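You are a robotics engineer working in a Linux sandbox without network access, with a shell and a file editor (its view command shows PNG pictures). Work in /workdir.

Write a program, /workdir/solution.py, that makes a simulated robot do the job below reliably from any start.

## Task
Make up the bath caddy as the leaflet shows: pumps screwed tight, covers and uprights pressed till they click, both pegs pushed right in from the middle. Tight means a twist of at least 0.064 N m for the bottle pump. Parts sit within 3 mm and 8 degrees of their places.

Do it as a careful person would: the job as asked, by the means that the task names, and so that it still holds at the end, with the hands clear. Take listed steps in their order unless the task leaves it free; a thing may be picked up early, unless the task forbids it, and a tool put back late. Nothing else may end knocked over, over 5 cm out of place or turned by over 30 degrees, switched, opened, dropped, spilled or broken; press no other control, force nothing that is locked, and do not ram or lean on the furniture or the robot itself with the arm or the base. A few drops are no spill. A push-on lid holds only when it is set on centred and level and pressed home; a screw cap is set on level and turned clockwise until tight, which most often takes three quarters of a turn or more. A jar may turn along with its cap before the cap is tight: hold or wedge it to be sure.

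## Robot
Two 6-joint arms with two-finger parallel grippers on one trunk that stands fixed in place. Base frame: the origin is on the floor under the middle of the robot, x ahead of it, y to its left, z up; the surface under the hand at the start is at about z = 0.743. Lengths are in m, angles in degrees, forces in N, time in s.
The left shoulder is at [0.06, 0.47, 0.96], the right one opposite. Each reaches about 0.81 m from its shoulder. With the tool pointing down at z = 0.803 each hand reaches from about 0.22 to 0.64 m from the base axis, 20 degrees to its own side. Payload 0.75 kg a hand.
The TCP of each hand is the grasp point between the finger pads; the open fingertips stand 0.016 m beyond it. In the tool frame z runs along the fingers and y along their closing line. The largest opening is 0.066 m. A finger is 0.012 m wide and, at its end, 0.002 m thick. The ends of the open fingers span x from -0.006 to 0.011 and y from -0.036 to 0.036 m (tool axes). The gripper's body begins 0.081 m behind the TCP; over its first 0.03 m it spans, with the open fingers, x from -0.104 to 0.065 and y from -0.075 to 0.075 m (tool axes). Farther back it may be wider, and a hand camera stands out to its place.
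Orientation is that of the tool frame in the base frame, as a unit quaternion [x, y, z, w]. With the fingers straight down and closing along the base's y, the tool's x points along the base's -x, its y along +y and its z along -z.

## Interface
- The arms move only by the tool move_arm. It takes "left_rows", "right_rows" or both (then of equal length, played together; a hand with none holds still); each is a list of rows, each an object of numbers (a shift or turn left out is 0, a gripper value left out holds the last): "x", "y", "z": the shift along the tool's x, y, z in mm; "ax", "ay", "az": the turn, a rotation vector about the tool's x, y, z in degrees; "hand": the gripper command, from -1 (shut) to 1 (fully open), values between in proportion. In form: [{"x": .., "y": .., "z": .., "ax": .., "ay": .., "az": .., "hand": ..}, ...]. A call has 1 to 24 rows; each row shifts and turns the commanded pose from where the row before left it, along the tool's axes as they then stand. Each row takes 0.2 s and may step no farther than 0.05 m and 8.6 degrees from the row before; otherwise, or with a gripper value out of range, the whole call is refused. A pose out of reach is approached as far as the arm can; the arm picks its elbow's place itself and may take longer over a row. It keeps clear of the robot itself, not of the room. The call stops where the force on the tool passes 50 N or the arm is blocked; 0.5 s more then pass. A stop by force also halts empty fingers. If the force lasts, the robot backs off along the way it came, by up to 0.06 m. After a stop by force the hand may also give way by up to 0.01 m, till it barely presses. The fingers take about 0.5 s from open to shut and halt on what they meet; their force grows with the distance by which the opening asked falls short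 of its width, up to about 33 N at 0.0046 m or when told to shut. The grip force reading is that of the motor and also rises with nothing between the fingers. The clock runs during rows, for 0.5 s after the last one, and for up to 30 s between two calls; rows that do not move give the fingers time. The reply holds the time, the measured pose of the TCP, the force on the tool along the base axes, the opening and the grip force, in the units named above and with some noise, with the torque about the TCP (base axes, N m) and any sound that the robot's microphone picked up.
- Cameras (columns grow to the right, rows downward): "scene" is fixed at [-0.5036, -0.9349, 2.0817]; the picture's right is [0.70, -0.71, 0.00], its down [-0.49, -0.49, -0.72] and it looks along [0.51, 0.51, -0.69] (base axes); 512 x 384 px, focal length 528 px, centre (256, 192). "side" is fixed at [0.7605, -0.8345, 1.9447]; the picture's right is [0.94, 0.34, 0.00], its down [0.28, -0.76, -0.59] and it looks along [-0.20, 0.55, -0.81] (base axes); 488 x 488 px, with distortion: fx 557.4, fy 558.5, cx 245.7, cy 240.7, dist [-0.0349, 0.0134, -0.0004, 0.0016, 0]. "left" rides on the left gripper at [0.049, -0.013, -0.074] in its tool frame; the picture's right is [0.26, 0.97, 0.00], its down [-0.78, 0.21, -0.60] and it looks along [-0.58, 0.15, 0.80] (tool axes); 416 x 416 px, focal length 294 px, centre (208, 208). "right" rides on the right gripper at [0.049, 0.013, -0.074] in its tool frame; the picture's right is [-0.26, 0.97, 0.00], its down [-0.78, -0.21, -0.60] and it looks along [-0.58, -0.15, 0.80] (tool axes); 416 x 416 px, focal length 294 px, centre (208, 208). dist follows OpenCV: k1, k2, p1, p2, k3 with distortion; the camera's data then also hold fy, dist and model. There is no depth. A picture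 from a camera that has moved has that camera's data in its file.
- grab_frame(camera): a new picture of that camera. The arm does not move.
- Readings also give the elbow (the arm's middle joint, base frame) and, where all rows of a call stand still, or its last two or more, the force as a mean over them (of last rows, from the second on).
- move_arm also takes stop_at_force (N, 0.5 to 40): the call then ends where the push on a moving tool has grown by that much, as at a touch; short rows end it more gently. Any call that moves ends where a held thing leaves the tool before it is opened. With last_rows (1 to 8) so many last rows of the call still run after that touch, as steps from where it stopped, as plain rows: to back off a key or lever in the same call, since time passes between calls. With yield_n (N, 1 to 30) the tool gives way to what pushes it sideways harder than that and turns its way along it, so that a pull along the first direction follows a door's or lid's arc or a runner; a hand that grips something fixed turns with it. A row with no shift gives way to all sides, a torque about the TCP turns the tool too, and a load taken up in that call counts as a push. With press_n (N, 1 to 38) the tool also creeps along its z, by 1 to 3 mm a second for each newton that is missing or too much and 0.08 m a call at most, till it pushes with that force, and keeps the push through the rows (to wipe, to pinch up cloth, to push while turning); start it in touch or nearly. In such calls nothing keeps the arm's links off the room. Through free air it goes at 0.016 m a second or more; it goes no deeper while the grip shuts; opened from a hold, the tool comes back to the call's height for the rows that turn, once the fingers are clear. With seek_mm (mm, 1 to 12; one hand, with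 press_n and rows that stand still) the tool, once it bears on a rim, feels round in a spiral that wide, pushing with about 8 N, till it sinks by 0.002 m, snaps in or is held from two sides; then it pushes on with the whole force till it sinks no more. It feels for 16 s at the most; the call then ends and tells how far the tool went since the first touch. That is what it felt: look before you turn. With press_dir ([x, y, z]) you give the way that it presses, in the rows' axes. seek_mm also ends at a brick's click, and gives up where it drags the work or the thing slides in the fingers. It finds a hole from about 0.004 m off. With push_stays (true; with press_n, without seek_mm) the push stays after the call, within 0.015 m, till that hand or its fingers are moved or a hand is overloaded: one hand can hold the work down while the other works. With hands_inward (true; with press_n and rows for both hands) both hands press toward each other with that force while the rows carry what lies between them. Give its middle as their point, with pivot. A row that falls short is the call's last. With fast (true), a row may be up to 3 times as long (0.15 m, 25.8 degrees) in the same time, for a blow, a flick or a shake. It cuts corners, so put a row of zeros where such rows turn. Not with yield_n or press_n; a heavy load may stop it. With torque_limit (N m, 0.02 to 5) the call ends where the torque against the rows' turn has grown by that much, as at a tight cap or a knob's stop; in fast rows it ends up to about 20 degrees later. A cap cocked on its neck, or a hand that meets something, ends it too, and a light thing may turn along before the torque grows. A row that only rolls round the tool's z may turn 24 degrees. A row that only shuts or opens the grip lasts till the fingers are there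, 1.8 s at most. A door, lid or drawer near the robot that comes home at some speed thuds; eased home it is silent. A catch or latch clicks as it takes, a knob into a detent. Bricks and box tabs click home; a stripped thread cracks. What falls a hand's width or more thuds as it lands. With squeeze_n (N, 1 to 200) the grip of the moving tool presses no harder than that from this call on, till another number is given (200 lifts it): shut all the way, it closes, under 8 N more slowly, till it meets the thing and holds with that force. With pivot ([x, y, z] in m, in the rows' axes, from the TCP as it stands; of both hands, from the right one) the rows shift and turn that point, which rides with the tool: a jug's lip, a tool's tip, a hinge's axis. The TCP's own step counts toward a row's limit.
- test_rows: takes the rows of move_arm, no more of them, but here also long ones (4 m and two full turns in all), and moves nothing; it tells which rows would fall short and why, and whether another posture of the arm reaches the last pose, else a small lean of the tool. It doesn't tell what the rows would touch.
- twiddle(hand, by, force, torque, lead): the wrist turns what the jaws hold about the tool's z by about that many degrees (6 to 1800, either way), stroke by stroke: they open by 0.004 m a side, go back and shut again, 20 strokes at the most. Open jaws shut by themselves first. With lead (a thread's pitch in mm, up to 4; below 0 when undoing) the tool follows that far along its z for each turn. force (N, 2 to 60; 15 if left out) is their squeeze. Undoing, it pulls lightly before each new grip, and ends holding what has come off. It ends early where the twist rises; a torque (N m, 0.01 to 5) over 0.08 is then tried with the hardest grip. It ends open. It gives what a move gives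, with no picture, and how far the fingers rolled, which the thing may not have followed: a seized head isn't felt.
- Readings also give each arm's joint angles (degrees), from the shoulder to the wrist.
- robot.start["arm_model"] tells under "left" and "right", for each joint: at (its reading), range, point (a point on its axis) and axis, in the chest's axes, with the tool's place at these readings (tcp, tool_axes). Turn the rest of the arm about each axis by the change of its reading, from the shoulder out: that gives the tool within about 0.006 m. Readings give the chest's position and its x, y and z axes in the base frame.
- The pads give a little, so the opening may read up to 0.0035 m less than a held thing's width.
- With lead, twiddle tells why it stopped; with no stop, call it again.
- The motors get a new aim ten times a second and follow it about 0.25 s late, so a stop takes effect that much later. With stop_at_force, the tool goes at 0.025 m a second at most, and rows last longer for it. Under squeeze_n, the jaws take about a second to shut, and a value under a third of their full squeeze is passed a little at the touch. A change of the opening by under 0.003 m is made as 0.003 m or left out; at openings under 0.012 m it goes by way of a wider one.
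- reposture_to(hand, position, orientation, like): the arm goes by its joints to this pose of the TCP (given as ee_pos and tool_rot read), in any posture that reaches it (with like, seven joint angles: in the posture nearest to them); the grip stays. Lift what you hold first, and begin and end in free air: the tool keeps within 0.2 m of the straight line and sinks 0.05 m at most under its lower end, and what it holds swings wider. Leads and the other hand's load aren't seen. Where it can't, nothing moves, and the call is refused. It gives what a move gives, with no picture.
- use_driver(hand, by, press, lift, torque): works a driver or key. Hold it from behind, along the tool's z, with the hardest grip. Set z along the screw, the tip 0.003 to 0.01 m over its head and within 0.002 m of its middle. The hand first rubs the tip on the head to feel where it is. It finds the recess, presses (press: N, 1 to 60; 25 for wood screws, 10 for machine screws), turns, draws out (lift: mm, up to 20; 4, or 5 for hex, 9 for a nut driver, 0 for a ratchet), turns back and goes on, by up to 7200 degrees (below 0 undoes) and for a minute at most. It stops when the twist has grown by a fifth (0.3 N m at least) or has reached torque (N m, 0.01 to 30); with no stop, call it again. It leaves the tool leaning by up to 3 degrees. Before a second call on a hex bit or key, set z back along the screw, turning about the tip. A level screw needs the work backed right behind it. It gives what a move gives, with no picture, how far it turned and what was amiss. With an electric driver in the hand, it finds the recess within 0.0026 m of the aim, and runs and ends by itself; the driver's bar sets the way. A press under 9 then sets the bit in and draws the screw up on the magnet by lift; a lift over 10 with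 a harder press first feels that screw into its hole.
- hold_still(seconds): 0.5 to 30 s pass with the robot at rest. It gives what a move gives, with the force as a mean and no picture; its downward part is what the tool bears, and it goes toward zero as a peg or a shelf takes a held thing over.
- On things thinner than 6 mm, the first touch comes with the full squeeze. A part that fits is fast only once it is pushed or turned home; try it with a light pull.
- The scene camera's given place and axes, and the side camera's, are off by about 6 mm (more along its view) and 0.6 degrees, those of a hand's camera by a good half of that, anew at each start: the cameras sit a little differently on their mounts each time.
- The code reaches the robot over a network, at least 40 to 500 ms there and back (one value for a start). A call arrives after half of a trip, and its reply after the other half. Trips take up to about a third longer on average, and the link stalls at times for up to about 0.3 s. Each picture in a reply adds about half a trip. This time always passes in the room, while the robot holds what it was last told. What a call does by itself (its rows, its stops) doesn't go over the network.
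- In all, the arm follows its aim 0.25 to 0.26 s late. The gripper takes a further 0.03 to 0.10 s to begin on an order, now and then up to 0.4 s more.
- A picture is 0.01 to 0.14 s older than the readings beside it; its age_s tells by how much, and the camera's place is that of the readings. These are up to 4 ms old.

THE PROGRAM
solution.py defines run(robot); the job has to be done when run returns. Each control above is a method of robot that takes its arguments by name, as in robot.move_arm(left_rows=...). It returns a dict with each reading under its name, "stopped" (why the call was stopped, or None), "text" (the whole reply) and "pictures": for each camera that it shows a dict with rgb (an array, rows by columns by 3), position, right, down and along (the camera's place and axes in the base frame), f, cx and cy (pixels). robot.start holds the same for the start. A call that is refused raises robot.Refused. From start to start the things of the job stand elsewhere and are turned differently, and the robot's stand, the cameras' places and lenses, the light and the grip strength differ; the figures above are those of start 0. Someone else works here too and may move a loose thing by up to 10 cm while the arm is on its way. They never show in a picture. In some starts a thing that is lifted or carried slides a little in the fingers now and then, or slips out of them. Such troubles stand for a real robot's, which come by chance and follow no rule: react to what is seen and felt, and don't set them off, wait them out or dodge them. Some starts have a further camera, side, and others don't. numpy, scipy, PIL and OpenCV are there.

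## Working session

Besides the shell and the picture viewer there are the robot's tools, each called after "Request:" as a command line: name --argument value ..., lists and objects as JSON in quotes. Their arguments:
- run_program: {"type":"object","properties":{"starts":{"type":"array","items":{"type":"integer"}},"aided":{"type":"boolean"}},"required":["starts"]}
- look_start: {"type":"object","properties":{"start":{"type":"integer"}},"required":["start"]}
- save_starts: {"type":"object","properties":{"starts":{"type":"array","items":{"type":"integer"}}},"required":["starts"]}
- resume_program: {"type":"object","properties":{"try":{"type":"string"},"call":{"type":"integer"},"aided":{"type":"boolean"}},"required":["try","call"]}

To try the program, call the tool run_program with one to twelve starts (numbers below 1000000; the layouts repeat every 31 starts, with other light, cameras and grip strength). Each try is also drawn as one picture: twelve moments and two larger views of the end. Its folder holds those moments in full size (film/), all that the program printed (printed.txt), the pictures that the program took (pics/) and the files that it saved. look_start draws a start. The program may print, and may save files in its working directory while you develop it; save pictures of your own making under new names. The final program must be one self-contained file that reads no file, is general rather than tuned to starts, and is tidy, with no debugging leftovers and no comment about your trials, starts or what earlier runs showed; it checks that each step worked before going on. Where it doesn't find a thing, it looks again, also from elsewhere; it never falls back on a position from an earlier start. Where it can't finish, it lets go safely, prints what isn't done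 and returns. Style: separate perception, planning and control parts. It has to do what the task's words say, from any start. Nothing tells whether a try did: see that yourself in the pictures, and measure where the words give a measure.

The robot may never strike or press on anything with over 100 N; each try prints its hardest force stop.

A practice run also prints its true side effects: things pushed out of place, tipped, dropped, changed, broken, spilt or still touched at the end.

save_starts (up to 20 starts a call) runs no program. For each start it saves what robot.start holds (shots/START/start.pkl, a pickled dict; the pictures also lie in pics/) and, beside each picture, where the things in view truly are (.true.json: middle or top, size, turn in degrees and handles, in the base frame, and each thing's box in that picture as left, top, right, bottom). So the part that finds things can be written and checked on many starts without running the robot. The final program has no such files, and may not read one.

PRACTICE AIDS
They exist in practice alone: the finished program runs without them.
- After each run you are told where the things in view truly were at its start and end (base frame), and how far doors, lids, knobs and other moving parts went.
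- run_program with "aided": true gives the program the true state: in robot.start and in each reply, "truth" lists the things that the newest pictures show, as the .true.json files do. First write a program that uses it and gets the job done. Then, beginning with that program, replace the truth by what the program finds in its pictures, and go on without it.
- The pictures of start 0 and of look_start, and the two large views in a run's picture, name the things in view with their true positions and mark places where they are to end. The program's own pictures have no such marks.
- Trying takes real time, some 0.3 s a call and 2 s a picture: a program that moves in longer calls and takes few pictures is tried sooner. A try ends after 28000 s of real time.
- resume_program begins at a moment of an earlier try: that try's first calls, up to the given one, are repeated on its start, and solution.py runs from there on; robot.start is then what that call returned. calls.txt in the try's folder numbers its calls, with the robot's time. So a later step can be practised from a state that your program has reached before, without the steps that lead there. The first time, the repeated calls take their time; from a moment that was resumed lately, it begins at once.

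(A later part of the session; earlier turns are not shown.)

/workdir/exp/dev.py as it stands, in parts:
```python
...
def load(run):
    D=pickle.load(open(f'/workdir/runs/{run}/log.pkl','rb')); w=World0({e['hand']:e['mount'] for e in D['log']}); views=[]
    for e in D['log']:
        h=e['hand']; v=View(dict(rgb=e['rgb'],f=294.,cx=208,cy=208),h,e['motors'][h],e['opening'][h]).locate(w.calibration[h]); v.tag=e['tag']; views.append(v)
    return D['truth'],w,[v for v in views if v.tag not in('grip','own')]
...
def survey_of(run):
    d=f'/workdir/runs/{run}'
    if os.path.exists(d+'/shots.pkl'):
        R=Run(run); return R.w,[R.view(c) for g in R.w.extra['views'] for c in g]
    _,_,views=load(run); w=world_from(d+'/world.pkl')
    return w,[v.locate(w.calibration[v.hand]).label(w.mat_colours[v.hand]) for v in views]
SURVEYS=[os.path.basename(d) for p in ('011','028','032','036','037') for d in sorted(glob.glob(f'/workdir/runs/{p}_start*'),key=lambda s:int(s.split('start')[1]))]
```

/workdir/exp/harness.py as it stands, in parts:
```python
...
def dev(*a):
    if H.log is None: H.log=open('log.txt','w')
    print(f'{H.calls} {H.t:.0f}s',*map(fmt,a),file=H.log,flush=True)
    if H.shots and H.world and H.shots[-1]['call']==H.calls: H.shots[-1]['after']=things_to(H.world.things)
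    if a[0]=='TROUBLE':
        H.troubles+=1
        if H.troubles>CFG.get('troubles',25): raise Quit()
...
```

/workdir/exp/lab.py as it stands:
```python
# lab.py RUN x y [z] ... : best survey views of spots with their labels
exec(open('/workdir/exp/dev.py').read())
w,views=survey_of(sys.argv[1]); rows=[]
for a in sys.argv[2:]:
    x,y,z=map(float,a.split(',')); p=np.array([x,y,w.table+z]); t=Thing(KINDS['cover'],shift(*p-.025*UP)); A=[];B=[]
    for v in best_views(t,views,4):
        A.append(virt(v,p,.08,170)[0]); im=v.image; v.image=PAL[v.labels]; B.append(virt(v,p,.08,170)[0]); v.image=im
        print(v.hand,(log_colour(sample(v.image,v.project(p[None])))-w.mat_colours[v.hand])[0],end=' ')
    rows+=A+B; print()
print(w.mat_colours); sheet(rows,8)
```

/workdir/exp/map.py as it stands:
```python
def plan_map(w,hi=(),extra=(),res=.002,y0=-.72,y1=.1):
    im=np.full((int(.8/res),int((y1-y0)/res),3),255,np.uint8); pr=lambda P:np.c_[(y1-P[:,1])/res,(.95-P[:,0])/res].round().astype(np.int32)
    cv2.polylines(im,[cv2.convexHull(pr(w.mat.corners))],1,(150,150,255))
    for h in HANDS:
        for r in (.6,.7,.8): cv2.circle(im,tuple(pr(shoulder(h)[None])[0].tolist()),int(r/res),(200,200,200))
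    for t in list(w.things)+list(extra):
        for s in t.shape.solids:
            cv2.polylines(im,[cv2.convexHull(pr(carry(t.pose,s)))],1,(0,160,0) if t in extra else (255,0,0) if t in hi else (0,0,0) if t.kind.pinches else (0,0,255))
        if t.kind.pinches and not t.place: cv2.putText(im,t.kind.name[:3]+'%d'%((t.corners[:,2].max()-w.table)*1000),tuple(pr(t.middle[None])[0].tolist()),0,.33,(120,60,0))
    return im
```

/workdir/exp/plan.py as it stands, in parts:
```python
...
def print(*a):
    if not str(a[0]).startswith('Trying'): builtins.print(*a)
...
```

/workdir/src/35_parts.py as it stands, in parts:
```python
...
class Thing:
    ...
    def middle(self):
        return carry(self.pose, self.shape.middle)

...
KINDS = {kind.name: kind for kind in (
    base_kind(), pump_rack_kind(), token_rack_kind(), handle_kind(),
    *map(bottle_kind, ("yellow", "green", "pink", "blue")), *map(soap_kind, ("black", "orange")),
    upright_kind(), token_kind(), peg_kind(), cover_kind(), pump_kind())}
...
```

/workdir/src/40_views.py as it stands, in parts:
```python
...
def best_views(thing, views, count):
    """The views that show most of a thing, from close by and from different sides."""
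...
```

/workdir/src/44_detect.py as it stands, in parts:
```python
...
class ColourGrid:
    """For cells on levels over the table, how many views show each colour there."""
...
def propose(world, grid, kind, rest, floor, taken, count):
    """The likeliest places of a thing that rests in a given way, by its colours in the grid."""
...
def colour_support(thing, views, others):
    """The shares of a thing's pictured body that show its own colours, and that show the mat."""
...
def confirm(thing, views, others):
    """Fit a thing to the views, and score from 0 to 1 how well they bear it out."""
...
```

```bash
cd /workdir && cat exp/why.py exp/redet.py exp/state.py exp/harness.py; ls runs/037_start30/cp* runs/037_start49/cp* | tr '\n' ' '
```

```text
# why.py RUN/cpN ... : why the next place has no plan; map -> tmp/m.png
exec(open('/workdir/exp/dev.py').read()); exec(open('/workdir/exp/map.py').read())
ims=[]; S=lambda H:'%d/%.1f%s'%(len(H),least_cost(H),''.join(sorted({h.hand[0] for h in H})))
for f in sys.argv[1:]:
    w=world_from(f'/workdir/runs/{f}.pkl'); p=next(p for i,p in enumerate(PLACES) if i not in w.extra['finished'])
    H=holds(w,KINDS[p.part],w.landing(p),p.rise(w.scale)); print(f,p,'k %.3f'%w.scale,'lack',[k for k in KINDS if w.lacking(KINDS[k])])
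    for t in w.spares(p):
        print(' ',t.middle,'reach %.3f up %.2f score %.2f'%(reach_to(t.middle),t.pose[2,2],t.score),'leaves',S(H),S(best_of_each_grasp(w,H,w.others(t))),'takes',S(holds(w,t.kind,t.pose,pick_rise(t))),S(takes_of(w,t)),'skew',S(skewed_holds(w,t,.05)),S(takes_of(w,t,True)),'drag',bool(plan_drag(w,t)))
    ims.append(plan_map(w,w.named(p.part),y0=-.62,y1=.6,res=.0024))
sheet(ims,min(3,len(ims)))
# redo the detection on stored surveys; writes runs/<run>/world.pkl anew when asked with +
exec(open('/workdir/exp/dev.py').read())
for r in sys.argv[1:]:
    save=r.endswith('+'); r=r.rstrip('+'); w,views=survey_of(r); old=w.things; w.things=[w.base]; w.doubts=[]; t0=time.time()
    w.take_stock(views)
    moved=[t.kind.name for t in w.things if min([np.linalg.norm(o.middle-t.middle) for o in old if o.kind.name==t.kind.name],default=1)>(.012 if t.kind.name=='leaflet' else .004)]
    print(r,' '.join(f'{t.kind.name[:3]}{t.score*100:.0f}' for t in w.things if t.score<.66),'lack',[k for k in KINDS if w.lacking(KINDS[k])],'moved',moved,'%.0fs'%(time.time()-t0))
    if save: world_to(w,f'/workdir/runs/{r}/world.pkl',**{k:w.extra[k] for k in ('views',) if k in w.extra})
import pickle
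PLACES=[p for s in LEAFLET for p in s]
def things_to(ts): return [(t.kind.name,t.pose.copy(),t.kind.rests.index(t.rest) if t.rest in t.kind.rests else -1,PLACES.index(t.place) if t.place else None,t.score,None if t.kind.name in KINDS else t.shape.solids[0]) for t in ts]
def things_from(T): return [Thing(KINDS[n],p,KINDS[n].rests[r] if r>=0 else Rest(firm=False),sc,None if s is None else PLACES[s]) if c is None else solid(n,c/MM,pose=p) for n,p,r,s,sc,c in T]
def world_to(w,path,**extra):
    pickle.dump(dict(errors={h:w.calibration[h].errors for h in HANDS},mounts={h:w.calibration[h].given_mount for h in HANDS},mat=(w.mat.pose,w.mat.shape.solids[0]),table=w.table,scale=w.scale,mat_colours=w.mat_colours,things=things_to(w.things),**extra),open(path,'wb'))
def world_from(path):
    W=pickle.load(open(path,'rb')); w=World(pickle.load(open('/workdir/shots/0/start.pkl','rb')))
    w.calibration={h:Calibration(h,W['mounts'][h]) for h in HANDS}
    w.scale=KINDS['base'].shape.corners[:,2].max()/.028; w.rescale(W['table']-w.table,W['scale']/w.scale)
    for h in HANDS: w.calibration[h].correct(W['errors'][h])
    w.things=things_from(W['things']); w.base=w.named('base')[0]
    w.mat=solid('mat',W['mat'][1]/MM,pose=W['mat'][0]); w.mat_colours=W.get('mat_colours'); w.extra=W
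    return w
import time,os,traceback
np.set_printoptions(precision=1,suppress=True,linewidth=250)
MD=np.r_[[1000]*3,[57.3]*3]
class H: calls=0; t=0; log=None; world=None; shots=[]; troubles=0; t0=time.time()
class Quit(Exception): pass
def fmt(a):
    if isinstance(a,(float,np.floating)): return '%.2f'%a if abs(a)<10 else '%.1f'%a
    if isinstance(a,(tuple,list,np.ndarray)): return '['+' '.join(('%.1f'%x).replace('.0','') for x in np.ravel(a))+']'
    return str(a)
def dev(*a):
    if H.log is None: H.log=open('log.txt','w')
    print(f'{H.calls} {H.t:.0f}s',*map(fmt,a),file=H.log,flush=True)
    if H.shots and H.world and H.shots[-1]['call']==H.calls: H.shots[-1]['after']=things_to(H.world.things)
    if a[0]=='TROUBLE':
        H.troubles+=1
        if H.troubles>CFG.get('troubles',25): raise Quit()
class Spy:
    def __init__(s,r): s.r=r; s.start=r.start; s.Refused=r.Refused
    def __getattr__(s,n):
        def f(**k):
            H.calls+=1; r=getattr(s.r,n)(**k); H.t=r.get('time',H.t)
            x=[l for l in r['text'].split('\n') if l and not l.startswith(('time','left','right','chest','stops so far'))]
            if n!='grab_frame' and (x or r['stopped']): dev('   >>',' | '.join(x).replace('; the commanded pose is now the measured one','')[:200])
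            return r
        return f
_look=Arm.look
def look_(s):
    v=_look(s); H.shots.append(dict(call=H.calls,hand=s.hand,motors=s.motors,opening=s.opening,before=things_to(H.world.things),load=H.world.things.index(s.load) if s.load else None)); v.call=H.calls; return v
Arm.look=look_
_cmd=Arm.command; H.ctl=[]
def cmd_(s,aims,pace,**k):
    e=dict(h=s.hand,a0=s.aim.copy(),m0=s.motors,aims=np.array(aims),bias=s.bias.copy(),fr=s.friction.copy(),pace=pace,who=[f.name for f in traceback.extract_stack(limit=5)][:-1],load=s.load.kind.name if s.load else '',call=H.calls)
    _cmd(s,aims,pace,**k); H.ctl.append(dict(e,m=s.motors))
Arm.command=cmd_
def checkpoint(job,tag):
    dev('=====',tag,'cpu %.0f real %.0f'%(time.process_time(),time.time()-H.t0))
    world_to(job.world,f'cp{H.calls}.pkl',finished=[PLACES.index(p) for p in job.finished],ctl={h:(a.bias,a.friction) for h,a in job.arms.items()},calls=H.calls)
    if tag=='survey': world_to(job.world,'world.pkl',views=[[v.call for v in g] for g in getattr(job,'views',())]); dev(' '.join(f'{t.kind.name[:3]}{t.score*100:.0f}' for t in job.world.things),'k',job.world.scale,'lack',str([k for k in KINDS if job.world.lacking(KINDS[k])]))
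    if str(tag) in CFG.get('stop',()): raise Quit()
def run(robot):
    robot=Spy(robot); cp=CFG.get('resume')
    H.world=w=world_from(cp) if cp else World(robot.start)
    if cp: H.calls=w.extra['calls']
    job=Job(robot,w)
    if cp:
        job.finished={PLACES[i] for i in w.extra['finished']}
        for h in w.extra.get('ctl',()): job.arms[h].bias,job.arms[h].friction=w.extra['ctl'][h]
    try:
        job.make_up_caddy(); checkpoint(job,'end'); job.persist(4,job.withdraw)
    except Quit: pass
    except Exception: print(traceback.format_exc()[-700:]); dev(traceback.format_exc())
    finally: pickle.dump(H.shots,open('shots.pkl','wb')); pickle.dump(H.ctl,open('ctl.pkl','wb'))
    print('done',len(job.finished),'of 20; troubles',H.troubles,'cpu %.0f'%time.process_time())
def print(*a,**k):
    import builtins
    if not str(a[0]).startswith('Trying'): builtins.print(*a,**k)
runs/037_start30/cp1043.pkl runs/037_start30/cp1122.pkl runs/037_start30/cp113.pkl runs/037_start30/cp1160.pkl runs/037_start30/cp1234.pkl runs/037_start30/cp1276.pkl runs/037_start30/cp1327.pkl runs/037_start30/cp1379.pkl runs/037_start30/cp1413.pkl runs/037_start30/cp1433.pkl runs/037_start30/cp149.pkl runs/037_start30/cp1496.pkl runs/037_start30/cp1536.pkl runs/037_start30/cp173.pkl runs/037_start30/cp564.pkl runs/037_start30/cp590.pkl runs/037_start30/cp619.pkl runs/037_start30/cp647.pkl runs/037_start30/cp681.pkl runs/037_start30/cp721.pkl runs/037_start30/cp747.pkl runs/037_start30/cp834.pkl runs/037_start30/cp933.pkl runs/037_start49/cp1026.pkl runs/037_start49/cp112.pkl runs/037_start49/cp1406.pkl runs/037_start49/cp1470.pkl runs/037_start49/cp149.pkl runs/037_start49/cp1532.pkl runs/037_start49/cp203.pkl runs/037_start49/cp229.pkl runs/037_start49/cp253.pkl runs/037_start49/cp283.pkl runs/037_start49/cp322.pkl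 runs/037_start49/cp354.pkl runs/037_start49/cp375.pkl runs/037_start49/cp452.pkl runs/037_start49/cp555.pkl runs/037_start49/cp648.pkl runs/037_start49/cp769.pkl runs/037_start49/cp805.pkl runs/037_start49/cp840.pkl runs/037_start49/cp875.pkl runs/037_start49/cp920.pkl runs/037_start49/cp976.pkl 
```

```bash
cd /workdir && cat src/54_grasps.py src/56_drags.py
```

```text
# ======================================================================================================
# Planning: grasps, and moves by way of the table
# ======================================================================================================

PAD = np.array([3.5, 0, 8]) * MM        # the spot between the pads where a thing is held
FINGERTIP = 16.6 * MM
CLOSING = {"x": turn("z", 90), "y": np.eye(4), "z": turn("x", 90)}
SPARES = (24, 15, 9, 5)                 # millimetres by which the fingers may open wider than a thing
TABLE_RISE = 0.05


@dataclass(eq=False)
class Hold:
    """A way for a hand to meet a thing at some pose."""
    hand: str
    grasp: int              # holds with the same hand and grasp have the thing the same way in the fingers
    tool: np.ndarray
    posture: np.ndarray
    above: np.ndarray       # the posture from which the tool comes down in a straight line
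    width: float
    cost: float
    opening: float = None   # how wide the fingers can open there, once that has been worked out

    @property
    def way_up(self):
        return (forward(self.hand, self.above) - self.tool)[:3, 3]


def leaning(frame, leans):
    """Tool poses that close along the frame's y, come down its z or lean from it, and face either way."""
    return np.array([frame @ turn("y", lean) @ TOOL_DOWN @ turn("z", flip) for lean in leans for flip in (0, 180)])


@functools.cache
def grasps(kind, scale):
    """The tool's poses on a thing, with the width held and a cost for each."""
    rows = []
    for pinch, shallow in itertools.product(kind.pinches, (0, 1)):
        frame = shift(*np.array(pinch.point) * MM * scale) @ turn("z", pinch.spin) @ CLOSING[pinch.axis]
        leans = range(-60, 61, 15) if pinch.sunk else range(0, 360 if kind.period == 360 else 181, 15)
        width = pinch.width * MM * scale
        rows += [(tool, width, pinch.cost + 0.6 * shallow)
                 for tool in leaning(frame, leans) @ shift(*-PAD - shallow * 4 * MM * UP)
                 if pinch.sunk or kind.shape.distance(carry(tool, gripper_points(width + 2 * MM))).min() > 0]
    return tuple(np.array(column) for column in zip(*rows))


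def reachable(tools, names, widths, costs, rise, least_margin=1.0):
    """The holds at those of the tool poses that an arm can come down on from rise higher."""
    costs = costs + 0.5 * (angle_between(tools[:, :3, 2], -UP) / 45) ** 2 + 4 * np.abs(tools[:, 2, 1])
    costs = costs + np.clip(-tools[:, 2, 0], 0, 1)          # the camera sees little from the lower side
    ways = UP - tools[:, :3, 1] * tools[:, 2:3, 1] * (np.abs(tools[:, 2:3, 1]) > 0.15)     # up along the pads' faces
    stages = np.array([shift(*(height * ways / ways[:, 2:]).T) @ tools for height in (0, rise / 2, rise)])
    found = []
    for hand in HANDS:
        low, _, high = postures = posture(hand, stages)
        margin, sweep = joint_margin(postures).min(0), np.abs(high - low).max(1)
        total = costs + np.clip(1 - margin / 10, 0, 1) + sweep / 100 + np.abs(low[:, 3]) / 400
        found += [Hold(hand, names[i], tools[i], low[i], high[i], widths[i], total[i])
                  for i in np.flatnonzero((margin > least_margin) & (sweep < 57 - 2 * least_margin))]
    return found


def grasps_at(world, kind, pose):
    """The tool poses, from above, on a thing at a pose, with the number, width and cost of each one's grasp."""
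    tools, widths, costs = grasps(kind, world.scale)
    poses = alike(kind, pose)
    slopes = np.einsum("pk,gkj->pgj", poses[:, 2, :3], tools[:, :3, :3])
    p, g = np.nonzero((np.abs(slopes[..., 1]) < 0.6) & (slopes[..., 2] < 0.05))
    return poses[p] @ tools[g], g, widths[g], costs[g]


def holds(world, kind, pose, rise):
    """All the ways in which the hands reach a thing at a pose, whatever may be in the way."""
    return reachable(*grasps_at(world, kind, pose), rise)


def skewed_holds(world, thing, rise):
    """Holds that meet a thing askew, so that it has to turn into line as the fingers shut."""
    tools, names, widths, costs = grasps_at(world, thing.kind, thing.pose)
    found = []
    for lean, spin in itertools.product(range(-30, 31, 10), range(-45, 46, 15)):
        skew = about(PAD, turn("z", spin) @ turn("x", lean))
        slant = angle_between(skew[:3, 1], [0, 1, 0])
        needed = (widths + 16 * MM * np.sin(np.radians(slant))) / np.cos(np.radians(slant))
        fit = needed < FULL_OPENING - 5 * MM
        found += reachable(tools[fit] @ skew, names[fit], needed[fit], costs[fit] + 1 + slant / 5, rise)
    found = sorted(found, key=lambda hold: hold.cost)[:3000]
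    return [hold for hold in found
            if thing is world.base or thing.distance(carry(hold.tool, gripper_points(hold.width + 4 * MM))).min() > 0]


def vet(world, found, obstacles, spares=SPARES):
    """Choose how wide the fingers open at each hold, and add to its cost what the lack of room is worth."""
    for hand in {hold.hand for hold in found}:
        group = [hold for hold in found if hold.hand == hand]
        postures, widths = np.array([hold.posture for hold in group]), np.array([hold.width for hold in group])
        rooms, openings = np.full(len(group), -np.inf), widths.copy()
        index = np.arange(len(group))
        for spare in spares:
            index = index[rooms[index] < spare / 2 + 1]
            if len(index):
                trial = np.minimum(widths[index] + spare * MM, FULL_OPENING)
                gaps = clearance(world, hand, postures[index], gripper_points(trial), obstacles + [TRUNK]) / MM
                openings[index] = np.where(gaps > rooms[index] + 0.1, trial, openings[index])
                rooms[index] = np.maximum(rooms[index], np.minimum(gaps, spare / 2 + 1))
                index = index[gaps > -25]
        shut_rooms = clearance(world, hand, postures, gripper_points(widths), obstacles) / MM
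        for hold, room, shut_room, opening in zip(group, rooms, shut_rooms, openings):
            hold.opening, room = opening, min(room, 2 * shut_room)
            hold.cost += (max(8 - room, 0) / 4) ** 2 if room > 0.3 else np.inf


def best_of_each_grasp(world, found, obstacles):
    """For each hand and grasp the cheapest of the holds that has room."""
    waiting, best = sorted(found, key=lambda hold: hold.cost), {}
    while waiting:
        vet(world, waiting[:150], obstacles)
        for hold in waiting[:150]:
            best[hold.hand, hold.grasp] = min(best.get((hold.hand, hold.grasp), hold), hold, key=lambda hold: hold.cost)
        bound = min(hold.cost for hold in best.values()) + 9
        waiting = [hold for hold in waiting[150:] if hold.cost <= min(bound, best.get((hold.hand, hold.grasp), hold).cost)]
    return [hold for hold in best.values() if hold.cost < np.inf]


def best_pair(takes, leaves):
    """The cheapest way to take a thing and leave it with the same grasp: its cost and the two holds."""
    cheapest = {(hold.hand, hold.grasp): hold for hold in sorted(takes, key=lambda hold: -hold.cost)}
    pairs = ((cheapest.get((leave.hand, leave.grasp)), leave) for leave in leaves)
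    return min(((take.cost + leave.cost, take, leave) for take, leave in pairs if take),
               key=lambda pair: pair[0], default=(np.inf, None, None))


@dataclass
class Move:
    """The first leg of the cheapest way to bring a thing somewhere."""
    thing: Thing
    take: Hold
    destination: np.ndarray
    cost: float
    final: bool


def best_chain(world, thing, chains, bound=np.inf):
    """The best of some chains of stations, each with a cost of its own; holds are vetted only when they lead."""
    queue = sorted((cost, i) for i, (cost, _) in enumerate(chains))
    while queue and queue[0][0] < bound:
        estimate, i = heapq.heappop(queue)
        own_cost, stations = chains[i]
        legs = [best_pair(*pair) for pair in zip(stations, stations[1:])]
        cost = own_cost + sum(leg[0] for leg in legs)
        if cost <= estimate + 0.3:
            unvetted = {hold: None for leg in legs for hold in leg[1:] if hold.opening is None}
            if not unvetted:
                _, take, leave = legs[0]
                destination = leave.tool @ inverse(grasps(thing.kind, world.scale)[0][leave.grasp])
                return Move(thing, take, destination, cost, len(legs) == 1)
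            vet(world, list(unvetted), world.others(thing))
        heapq.heappush(queue, (cost, i))
    return None


def free_poses(world, thing, rests, count):
    """Random poses on the mat, within easy reach, that leave a thing well clear of all else."""
    rng, tries = world.rng, 25 * count
    attitudes = np.array([resting_pose(thing.kind, rest, world.scale) for rest in rests])
    spots = np.c_[rng.uniform(0.26, 0.7, tries), rng.uniform(-0.6, 0.6, tries), np.full(tries, world.table)]
    poses = shift(*spots.T) @ turn("z", rng.uniform(0, 360, tries)) @ attitudes[rng.integers(len(rests), size=tries)]
    poses = poses[reach_to(spots) < 0.69]
    points = carry(poses, thing.shape.skin[::len(thing.shape.skin) // 50])
    obstacles = [*world.others(thing), FAR_SIDE]
    gaps = np.minimum(distance_to(obstacles, points, 0.04), -world.mat.distance(points)).min(1)
    return poses[gaps > 0.028][:count]


def table_rests(thing):
    """The ways in which a thing may safely be left on the table."""
    rests = [rest for rest in thing.kind.rests if not rest.hidden]
    if thing.kind.name in ("pump", "upright"):
        return rests[:1] + [rest for rest in rests[1:] if rest is thing.rest and rest.firm]
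    return rests


def pick_rise(thing):
    """How far a thing is lifted straight up, to come out of any rack."""
    return 0.08 if thing.kind.name in ("pump", "upright") and thing.pose[2, 2] > 0.7 else TABLE_RISE


def least_cost(found):
    return min((hold.cost for hold in found), default=np.inf)


def takes_of(world, thing, skewed=False):
    """The holds by which a thing can be picked up; those that have failed on it cost more."""
    rise = pick_rise(thing)
    found = skewed_holds(world, thing, rise) if skewed else holds(world, thing.kind, thing.pose, rise)
    for hold in found:
        hold.cost += 0.7 * world.failures[thing.kind, hold.hand, hold.grasp]
    return best_of_each_grasp(world, found, world.others(thing))


def plan_move(world, thing, takes, goal, rise):
    """A move of a thing to the goal, or to a spot on the table from which a new grasp gets it there."""
    leaves = best_of_each_grasp(world, holds(world, thing.kind, goal, rise), world.others(thing))
    direct = best_chain(world, thing, [(0, (takes, leaves))])
    bound = direct.cost if direct else np.inf
    if 3.5 + least_cost(takes) + least_cost(leaves) >= bound:
        return direct
    stops = [(np.linalg.norm(pose[:3, 3] - thing.middle), holds(world, thing.kind, pose, TABLE_RISE))
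             for pose in free_poses(world, thing, table_rests(thing), 150)]
    once = [(3 + way, (takes, stop, leaves)) for way, stop in stops]
    twice = [(6 + way, (takes, stop, then, leaves)) for (way, stop), (_, then) in itertools.permutations(stops[:35], 2)]
    return best_chain(world, thing, once, bound) or direct or best_chain(world, thing, twice)


def plan_clearing(world, thing, coming):
    """A move of a thing to a free spot nearby, where some coming things will leave room to take it again."""
    takes = takes_of(world, thing) or takes_of(world, thing, skewed=True)
    rests = [thing.rest] if thing.rest in table_rests(thing) else table_rests(thing)
    with world.supposing(coming):
        chains = [(4 * np.linalg.norm(pose[:3, 3] - thing.middle), (takes, holds(world, thing.kind, pose, TABLE_RISE)))
                  for pose in free_poses(world, thing, rests, 150)]
        return best_chain(world, thing, chains)


def will_be_hemmed_in(world, thing):
    """Whether a part lies so near the base that it will be hard to take once its turn has come."""
    if world.base.distance(thing.middle) > 0.17:
        return False
    with world.supposing(gone=world.loose):
        cost = least_cost(takes_of(world, thing))
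        with world.supposing(world.parts_before(thing)):
            return least_cost(takes_of(world, thing)) >= max(5.0, cost + 2)


def plan_sidestep(world, arm):
    """The level shift, mostly none, that gets an arm's load out from under the leaflet before it is lifted."""
    thing, leaflet = arm.load, world.named("leaflet")
    shadow = carry(thing.pose, thing.shape.skin) * [1, 1, 0] + (world.table + MM) * UP
    if distance_to(leaflet, shadow, 0.01).min() > 0.006:
        return np.zeros(3)
    steps = np.vstack([circle(2 * length, 0, 24) for length in np.arange(0.01, 0.08, 0.01)])
    covered = np.mean(0.01 - distance_to(leaflet, steps[:, None] + shadow, 0.01), 1)
    gaps = distance_to(world.others(thing, *leaflet), steps[:, None] + carry(arm.tool, arm.outline()), 0.003).min(1)
    beyond_reach = joint_margin(posture(arm.hand, shift(*steps.T) @ arm.tool)) < -2
    return steps[np.argmin(np.linalg.norm(steps, axis=1) + 3 * np.sqrt(covered) - 10 * gaps + beyond_reach)]


def in_the_way(world, thing, found):
    """The loose things that keep the fingers from the best of some holds on a thing, and the room that it needs."""
    loose = [other for other in world.loose if other is not thing]
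    found = best_of_each_grasp(world, found, world.others(thing, *loose))
    if not found:
        return [], []
    hold = min(found, key=lambda hold: hold.cost)
    points = carry(hold.tool, gripper_points(hold.opening))
    room = solid("room", np.vstack([points, points * [1, 1, 0]]) / MM)
    return [other for other in loose if other.distance(points).min() < MM], [room]


def best_hold(world, candidates, obstacles, spares):
    """The cheapest of some holds once they are vetted."""
    waiting, vetted = sorted(candidates, key=lambda hold: hold.cost), []
    while waiting and waiting[0].cost < least_cost(vetted):
        vet(world, waiting[:50], obstacles, spares)
        vetted, waiting = vetted + waiting[:50], waiting[50:]
    if least_cost(vetted) == np.inf:
        raise Trouble("the hand does not get there")
    return min(vetted, key=lambda hold: hold.cost)


def plain_holds(tools, width, rise, costs=0.0, hands=HANDS):
    found = reachable(tools, np.zeros(len(tools)), np.full(len(tools), width), costs, rise, -2.0)
    return [hold for hold in found if hold.hand in hands]


def plan_leave(world, arm, poses, rise):
    """A hold at which an arm leaves its load, just as it sits in the fingers, at the nearest of some poses."""
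    thing = arm.load
    tools = np.reshape([alike(thing.kind, pose) for pose in poses], (-1, 4, 4)) @ inverse(arm.load_pose)
    ways = np.linalg.norm(tools[:, :3, 3] - thing.middle, axis=1)
    return best_hold(world, plain_holds(tools, arm.opening + MM, rise, 4 * ways, [arm.hand]), world.others(thing), SPARES)


def plan_unloading(world, arm):
    """A pose on the table at which an arm can leave its load: flat if the grasp allows, else nearly so."""
    flat = [rest.attitude for rest in arm.load.kind.rests if not rest.hidden]
    tipped = [turn("y", lean) @ TOOL_DOWN @ arm.load_pose for lean in (-45, 45)]
    for attitudes, lift in itertools.product((flat[:1], flat, tipped), (0, 6, 14)):
        poses = free_poses(world, arm.load, [Rest(attitude, lift=lift) for attitude in attitudes], 100)
        with contextlib.suppress(Trouble):
            return plan_leave(world, arm, poses, TABLE_RISE).tool @ arm.load_pose
    raise Trouble(f"there is no room to put the {arm.load.kind.name} down")


def plan_press(world, thing):
    """A hold at which the fingertips stand on the middle of a thing's top."""
    top = thing.pose @ shift(z=thing.shape.corners[:, 2].max())
    tools = np.vstack([leaning(frame, range(-50, 51, 10)) for frame in alike(thing.kind, top)])
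    lower_edge = PAD[0] - 5 * MM * np.clip(tools[:, 2, 0] / 0.15, -1, 1)
    width = 15 * MM if thing.kind.name == "cover" else 11 * MM
    return best_hold(world, plain_holds(tools @ shift(-lower_edge, 0, -FINGERTIP), width, 0.035), world.others(thing), (1,))


def plan_squeeze(world, peg):
    """A hold at which the fingers close on a peg's head and the far side of its tenon, over the peg's point."""
    seat, size = world.seat(peg.place), MM * world.scale
    gap = max(0.0, -(inverse(seat) @ peg.pose)[0, 3])
    middle = min(-5.1 * size - min(gap, 3 * MM) / 2, 28 * MM - gap - 21.8 * size)
    tools = leaning(seat @ shift(middle, 0, 10 * size) @ CLOSING["x"], range(-60, 61, 10)) @ shift(-PAD[0], 0, -FINGERTIP)
    tools = shift(z=5 * MM * np.abs(tools[:, 2, 0])) @ tools
    width = 2 * (middle + gap + 21.8 * size)
    return best_hold(world, plain_holds(tools, width, 0.035), world.others(*world.caddy), (16,))


def plan_stroke(world, pump):
    """A hold on a pump's collar from straight above, and how far the wrist can then turn clockwise."""
    hand = nearer_hand(pump.middle)
    tool = shift(*carry(pump.pose, [0, 0, 61 * MM * world.scale]) + FINGERTIP * UP) @ TOOL_DOWN
    tools = tool @ turn("z", np.arange(-160, 161, 10) - np.nan_to_num(posture(hand, tool)[5]))
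    width, spare = 26 * MM * world.scale, 16
    clear = clearance(world, hand, posture(hand, tools), gripper_points(width + spare * MM),
                      world.others(*world.caddy)) > 0.004
    stretches, _ = ndimage.label(clear)
    longest = np.flatnonzero(stretches == np.bincount(stretches, clear).argmax())
    hold = best_hold(world, plain_holds(tools[longest[:1]], width, 0.047, hands=[hand]), [], (spare,))
    return hold, 10.0 * (len(longest) - 1)


def stations_for_base(world):
    """Places for the base from which a hand can screw on every pump, best first, with the loose things in the way."""
    base = world.base
    x, y, spin = (grid.ravel() for grid in np.meshgrid(np.arange(0.3, 0.53, 0.008), np.arange(-0.2, 0.201, 0.008),
                                                       np.arange(-120, 121, 5)))
    poses = np.vstack([[base.pose], shift(x, y, world.table) @ turn("z", heading(base.pose[:, 0]) + spin)])
    necks = carry(poses, np.array([(*pocket, 0) for pocket in BOTTLE_POCKETS.values()]) * MM * world.scale)
    reach = reach_to(necks).max(1)
    wrist_reach = reach_to(carry(poses, [[-0.24, 0, 0], [0.24, 0, 0]])).max(1)      # the uprights come from the ends
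    overhang = world.mat.distance(carry(poses, base.shape.corners[::2])).max(1)
    costs = (np.r_[0, 2 + np.abs(spin) / 120] + 3 * np.linalg.norm(poses[:, :3, 3] - base.pose[:3, 3], axis=1)
             + 2 * poses[:, 0, 0] ** 2 + 6 * np.abs(poses[:, 1, 3]) + 12 * np.abs(poses[:, 0, 3] - 0.4)
             + np.dot([80, 40, 40], np.clip([reach - 0.555, wrist_reach - 0.56, overhang + 0.01], 0, 1)))
    fit = (reach < 0.587) & (overhang < 0.025)
    poses, costs, others = poses[fit], costs[fit], world.others(base)
    half, to_base = base.shape.corners.max(0)[:2], inverse(poses)
    gaps = np.array([(np.abs(carry(to_base, carry(thing.pose, thing.shape.skin[::3]))[..., :2]) - half).max(-1).min(-1)
                     for thing in others])
    fixed = np.array([[thing in world.fixtures] for thing in others])
    costs += np.where(gaps < 0.01, np.where(fixed, np.inf, 2.5), np.clip(1 - gaps / 0.025, 0, 1)).sum(0)
    return [(poses[i], [thing for thing, gap in zip(others, gaps[:, i]) if gap < 0.01])
            for i in np.argsort(costs)[:1500] if costs[i] < np.inf]
# ======================================================================================================
# Planning: dragging a flat thing to where it can be taken
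# ======================================================================================================

DRAG_OPENING = 5 * MM
DRAG_GRID = 0.008 * np.moveaxis(np.mgrid[-33:13, -60:61, :1], 0, -1)[:, :, 0]
STRIDES = np.hypot(*np.mgrid[-1:2, -1:2])


@dataclass
class Drag:
    hold: Hold              # where the fingertips come down on the thing
    tools: np.ndarray       # their way from there
    outcome: np.ndarray     # the pose that the thing should then have


def dragging_tools(hand, tips):
    """Tool poses with the fingertips at some points, leaning outward as far as the reach there needs."""
    outward = tips - shoulder(hand)
    lean = np.clip(300 * (np.linalg.norm(outward[:, :2], axis=1) - 0.575), 0, 60)
    return shift(*tips.T) @ turn("z", heading(outward)) @ turn("y", -lean) @ TOOL_DOWN @ shift(-5 * MM, 0, -FINGERTIP)


def drag_costs(world, hand, spot, tolls, others):
    """For each shift of the grid, what it costs a hand to drag a spot so far, with tolls for the shifts on the way."""
    free, tolls = np.isfinite(tolls), tolls.copy()
    postures = posture(hand, dragging_tools(hand, spot + DRAG_GRID[free]))
    rooms = [clearance(world, hand, some, gripper_points(DRAG_OPENING), others)
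             for some in np.array_split(np.nan_to_num(postures), 1 + len(postures) // 200)]
    tolls[free] += np.where((joint_margin(postures) > -1) & (np.concatenate(rooms) > 5 * MM), 0, np.inf)
    costs = np.where(DRAG_GRID.any(-1), np.inf, tolls)
    for _ in range(sum(costs.shape)):
        costs = np.minimum(costs, ndimage.grey_erosion(costs, structure=-STRIDES) + tolls)
    return costs


def way_to(cell, costs):
    """The shifts that lead most cheaply from the middle of the grid to a cell, with the bends smoothed."""
    padded, cells = np.pad(costs, 1, constant_values=np.inf), [tuple(cell)]
    while DRAG_GRID[cells[-1]].any():
        i, j = cells[-1]
        step = np.unravel_index(np.argmin(padded[i:i + 3, j:j + 3] + STRIDES), (3, 3))
        cells.append((i + step[0] - 1, j + step[1] - 1))
    way = DRAG_GRID[tuple(np.transpose(cells[::-1]))]
    return np.vstack([way[0], (way[:-2] + way[1:-1] + way[2:]) / 3, way[-1]])


def awkwardness(world, thing, pose):
    """What it would cost to take a thing at a pose, given that it may come to lie a little turned."""
    poses = about(carry(pose, thing.shape.middle), turn("z", [-10, 0, 10])) @ pose
    found = [best_of_each_grasp(world, holds(world, thing.kind, pose, TABLE_RISE), world.others(thing)) for pose in poses]
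    return np.mean([min(least_cost(some), 12) for some in found])


def plan_drag(world, thing):
    """The best way to drag a flat thing, with the fingertips on its top, to where it is easier to take; or None."""
    points, others = carry(thing.pose, thing.shape.skin), world.others(thing)
    top, outline = points[points[:, 2] > points[:, 2].max() - MM], world.rng.choice(points, 120)
    if top[0, 2] > world.table + 0.038 or not thing.kind.period:
        return None
    gaps = np.array([distance_to(others, row[:, None] + outline, 0.025).min(1) for row in DRAG_GRID])
    gaps = np.minimum(gaps, -world.mat.distance(DRAG_GRID + thing.middle) - 0.05)
    tolls = np.where(gaps > min(gaps[~DRAG_GRID.any(-1)][0] - MM, 2 * MM), 0.1 + 5 * (1 - gaps / 0.025) ** 2, np.inf)
    lengthwise = thing.pose[:3, np.ptp(thing.shape.corners, axis=0).argmax()]
    handles = [(hand, top.mean(0) + share * np.ptp(top @ lengthwise) * lengthwise) for hand in HANDS for share in (0, -0.4, 0.4)]
    costs = np.array([drag_costs(world, hand, spot, tolls, others) + 300 * np.linalg.norm(spot - top.mean(0))
                      for hand, spot in handles])
    least = costs.min(0)
    cells = sorted(map(tuple, 3 * np.argwhere(np.isfinite(least[::3, ::3]))), key=least.item)[1:300]
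    outlook = {cell: awkwardness(world, thing, shift(*DRAG_GRID[cell]) @ thing.pose) for cell in cells}
    bound = awkwardness(world, thing, thing.pose) - 2
    for cell in sorted((cell for cell in cells if outlook[cell] < bound), key=lambda cell: outlook[cell] + least[cell] / 20):
        best = costs[:, cell[0], cell[1]].argmin()
        hand, spot = handles[best]
        tools = dragging_tools(hand, spot + way_to(cell, costs[best]))
        for hold in plain_holds(tools[:1], DRAG_OPENING, 0.035, hands=[hand]):
            return Drag(replace(hold, opening=DRAG_OPENING), tools, shift(*DRAG_GRID[cell]) @ thing.pose)
    return None
```

```bash
cd /workdir && export OMP_NUM_THREADS=1; python exp/why.py 037_start30/cp173 037_start49/cp1026 037_start49/cp112; grep -a "lack" runs/037_start{30,49}/log.txt | cut -c1-250; cat exp/om.py
```

```text
037_start30/cp173 front black soap k 0.932 lack ['black soap']
037_start49/cp1026 handle k 1.078 lack []
  [ 0.44 -0.16  0.74] reach 0.489 up 1.00 score 0.94 leaves 63/0.1l 35/0.1l takes 70/0.1r 18/0.7r skew 1432/1.1r 18/1.7r drag False
037_start49/cp112 token k 1.078 lack []
  [ 0.62 -0.26  0.78] reach 0.597 up 1.00 score 0.74 leaves 137/0.1lr 66/0.1lr takes 62/0.5r 50/0.5r skew 1160/1.5r 66/1.5r drag False
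runs/037_start30/log.txt:113 217s bas93 lea0 pum95 tok96 han91 yel86 gre76 pin81 blu62 ora87 upr89 upr76 tok81 peg82 peg68 cov88 cov80 cov78 cov52 pum81 pum80 pum75 pum75 k 0.93 lack ['black soap']
runs/037_start30/log.txt:173 360s ===== front black soap cpu 76 real 351
runs/037_start30/log.txt:526 1131s MOVE black soap right 189 final cost 9.05 11.5 at [758.9 -261.4 759] tilt 48.3 q [19 66 46 -22 21 4]
runs/037_start30/log.txt:528 1136s sight black soap 0.80 [0.8 1.9]
runs/037_start30/log.txt:536 1148s TROUBLE the black soap is askew in the fingers
runs/037_start30/log.txt:559 1193s MOVE black soap right 160 final cost 1.29 2.05 at [633.1 -127.4 759] tilt 30.0 q [25 63 46 23 49 132]
runs/037_start30/log.txt:561 1196s sight black soap 0.82 [0.5 0]
runs/037_start30/log.txt:564 1202s TROUBLE the fingers have met something at the black soap
runs/037_start30/log.txt:590 1248s ===== front black soap cpu 194 real 983
runs/037_start30/log.txt:591 1250s MOVE black soap right 160 final cost 1.99 2.76 at [633.2 -127.4 758.5] tilt 30.0 q [25 63 46 23 49 132]
runs/037_start30/log.txt:594 1260s sight black soap 0.84 [0.3 0]
runs/037_start49/log.txt:112 206s bas94 lea0 pum86 tok97 han94 yel80 gre66 pin76 blu64 bla79 ora79 upr88 upr86 tok74 peg83 peg81 cov89 cov91 cov86 cov73 pum85 pum84 pum79 pum81 k 1.08 lack []
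runs/037_start49/log.txt:203 407s ===== front black soap cpu 76 real 374
runs/037_start49/log.txt:203 407s MOVE black soap right 162 final cost 1.08 2.65 at [329.5 -184.9 769] tilt 45.0 q [67 38 102 -44 69 -39]
runs/037_start49/log.txt:208 420s sight black soap 0.58 [0.5 1.4]
# om.py RUN... : top-down mosaic of the survey with the stored world
exec(open('/workdir/exp/dev.py').read())
ims=[]
for r in sys.argv[1:]:
    w,views=survey_of(r); im,pr=ortho(views,w.table+.012,res=.002); draw(im,pr,w.things); ims.append(im)
sheet(ims,min(2,len(ims)))
```

View /workdir/tmp/m.png

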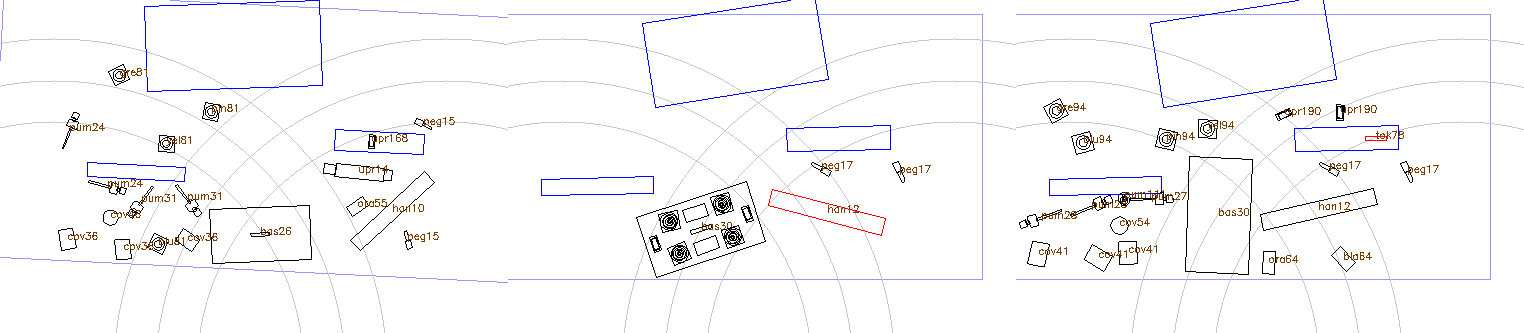

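```bash
cd /workdir && export OMP_NUM_THREADS=1; python exp/om.py 037_start30 037_start50
```

```text
(no output)
```

View /workdir/tmp/m.png

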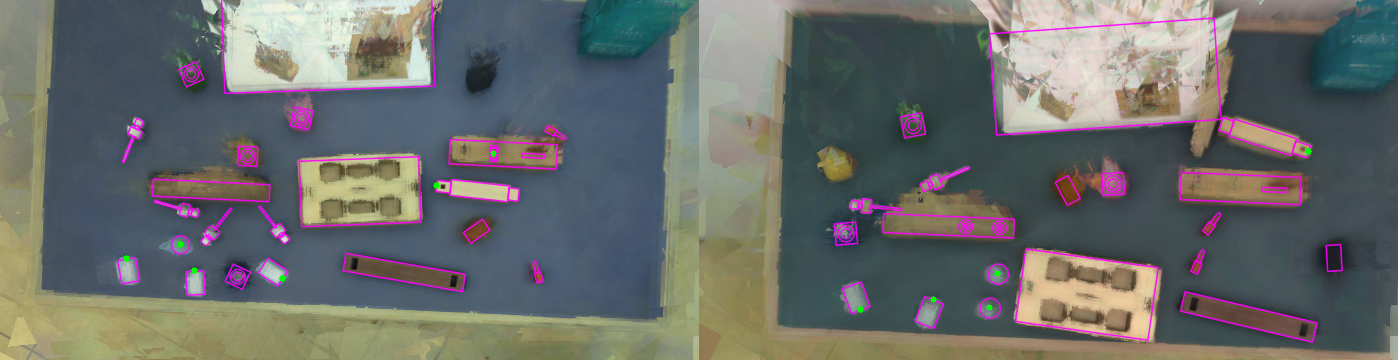

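```bash
cd /workdir && export OMP_NUM_THREADS=1; cat > tmp/a.py <<'E'
exec(open('/workdir/exp/dev.py').read())
w,views=survey_of('037_start30')
kind=KINDS['black soap']
known=[t for t in w.things if t.kind.name in ('base','leaflet','pump rack','token rack','handle')]
grid=ColourGrid(views,w.table,known)
for rest in kind.rests:
    P=propose(w,grid,kind,rest,0.0,known,25)
    print(len(P),[(round(float(s),2),(t.middle[:2]*1000).round()) for s,t in P[:6]])
    for s,t in P[:3]: print('   ',confirm(t,views,known),colour_support(t,best_views(t,views,7),known),t.middle)
for r in SURVEYS:
    W=pickle.load(open(f'/workdir/runs/{r}/world.pkl','rb'))
    L=[t for t in W['things'] if t[0]=='leaflet'][0]
    print(r[9:],'%.3f'%W['scale'],'%.0f'%(np.ptp(L[5][:,1])*1000-15),end=' | ')
E
python tmp/a.py; python exp/lab.py 037_start30 .759,-.261,.759
```

```text
1 [(0.13, array([ 758., -262.]))]
    0.31222450744637537 (np.float64(0.3905109489051095), np.float64(0.593065693430657)) [ 0.76 -0.26  0.76]
0 []
0 []
0 1.031 440 | 1 1.063 395 | 2 1.048 425 | 3 1.008 395 | 4 1.027 425 | 5 0.994 425 | 6 0.938 395 | 7 1.035 455 | 8 0.953 425 | 9 1.062 395 | 10 0.977 410 | 11 1.062 410 | 12 0.937 395 | 13 0.971 410 | 14 1.015 440 | 15 0.969 425 | 16 1.032 390 | 17 1.042 455 | 18 1.078 405 | 19 1.043 390 | 20 0.960 425 | 21 0.932 425 | 22 0.956 420 | 23 0.966 450 | 24 1.053 420 | 25 1.054 435 | 26 0.933 405 | 27 1.081 435 | 28 1.033 420 | 29 0.969 435 | 30 0.932 405 | 37 0.937 405 | 49 1.078 405 | 50 1.043 435 | 54 0.965 450 | 
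{'left': array([-0.13,  0.1 ,  4.62], dtype=float32), 'right': array([-0.2 ,  0.19,  4.61], dtype=float32)}Traceback (most recent call last):
  File "/workdir/exp/lab.py", line 10, in <module>
    print(w.mat_colours); sheet(rows,8)
                          ~~~~~^^^^^^^^
  File "<string>", line 23, in sheet
IndexError: list index out of range
```

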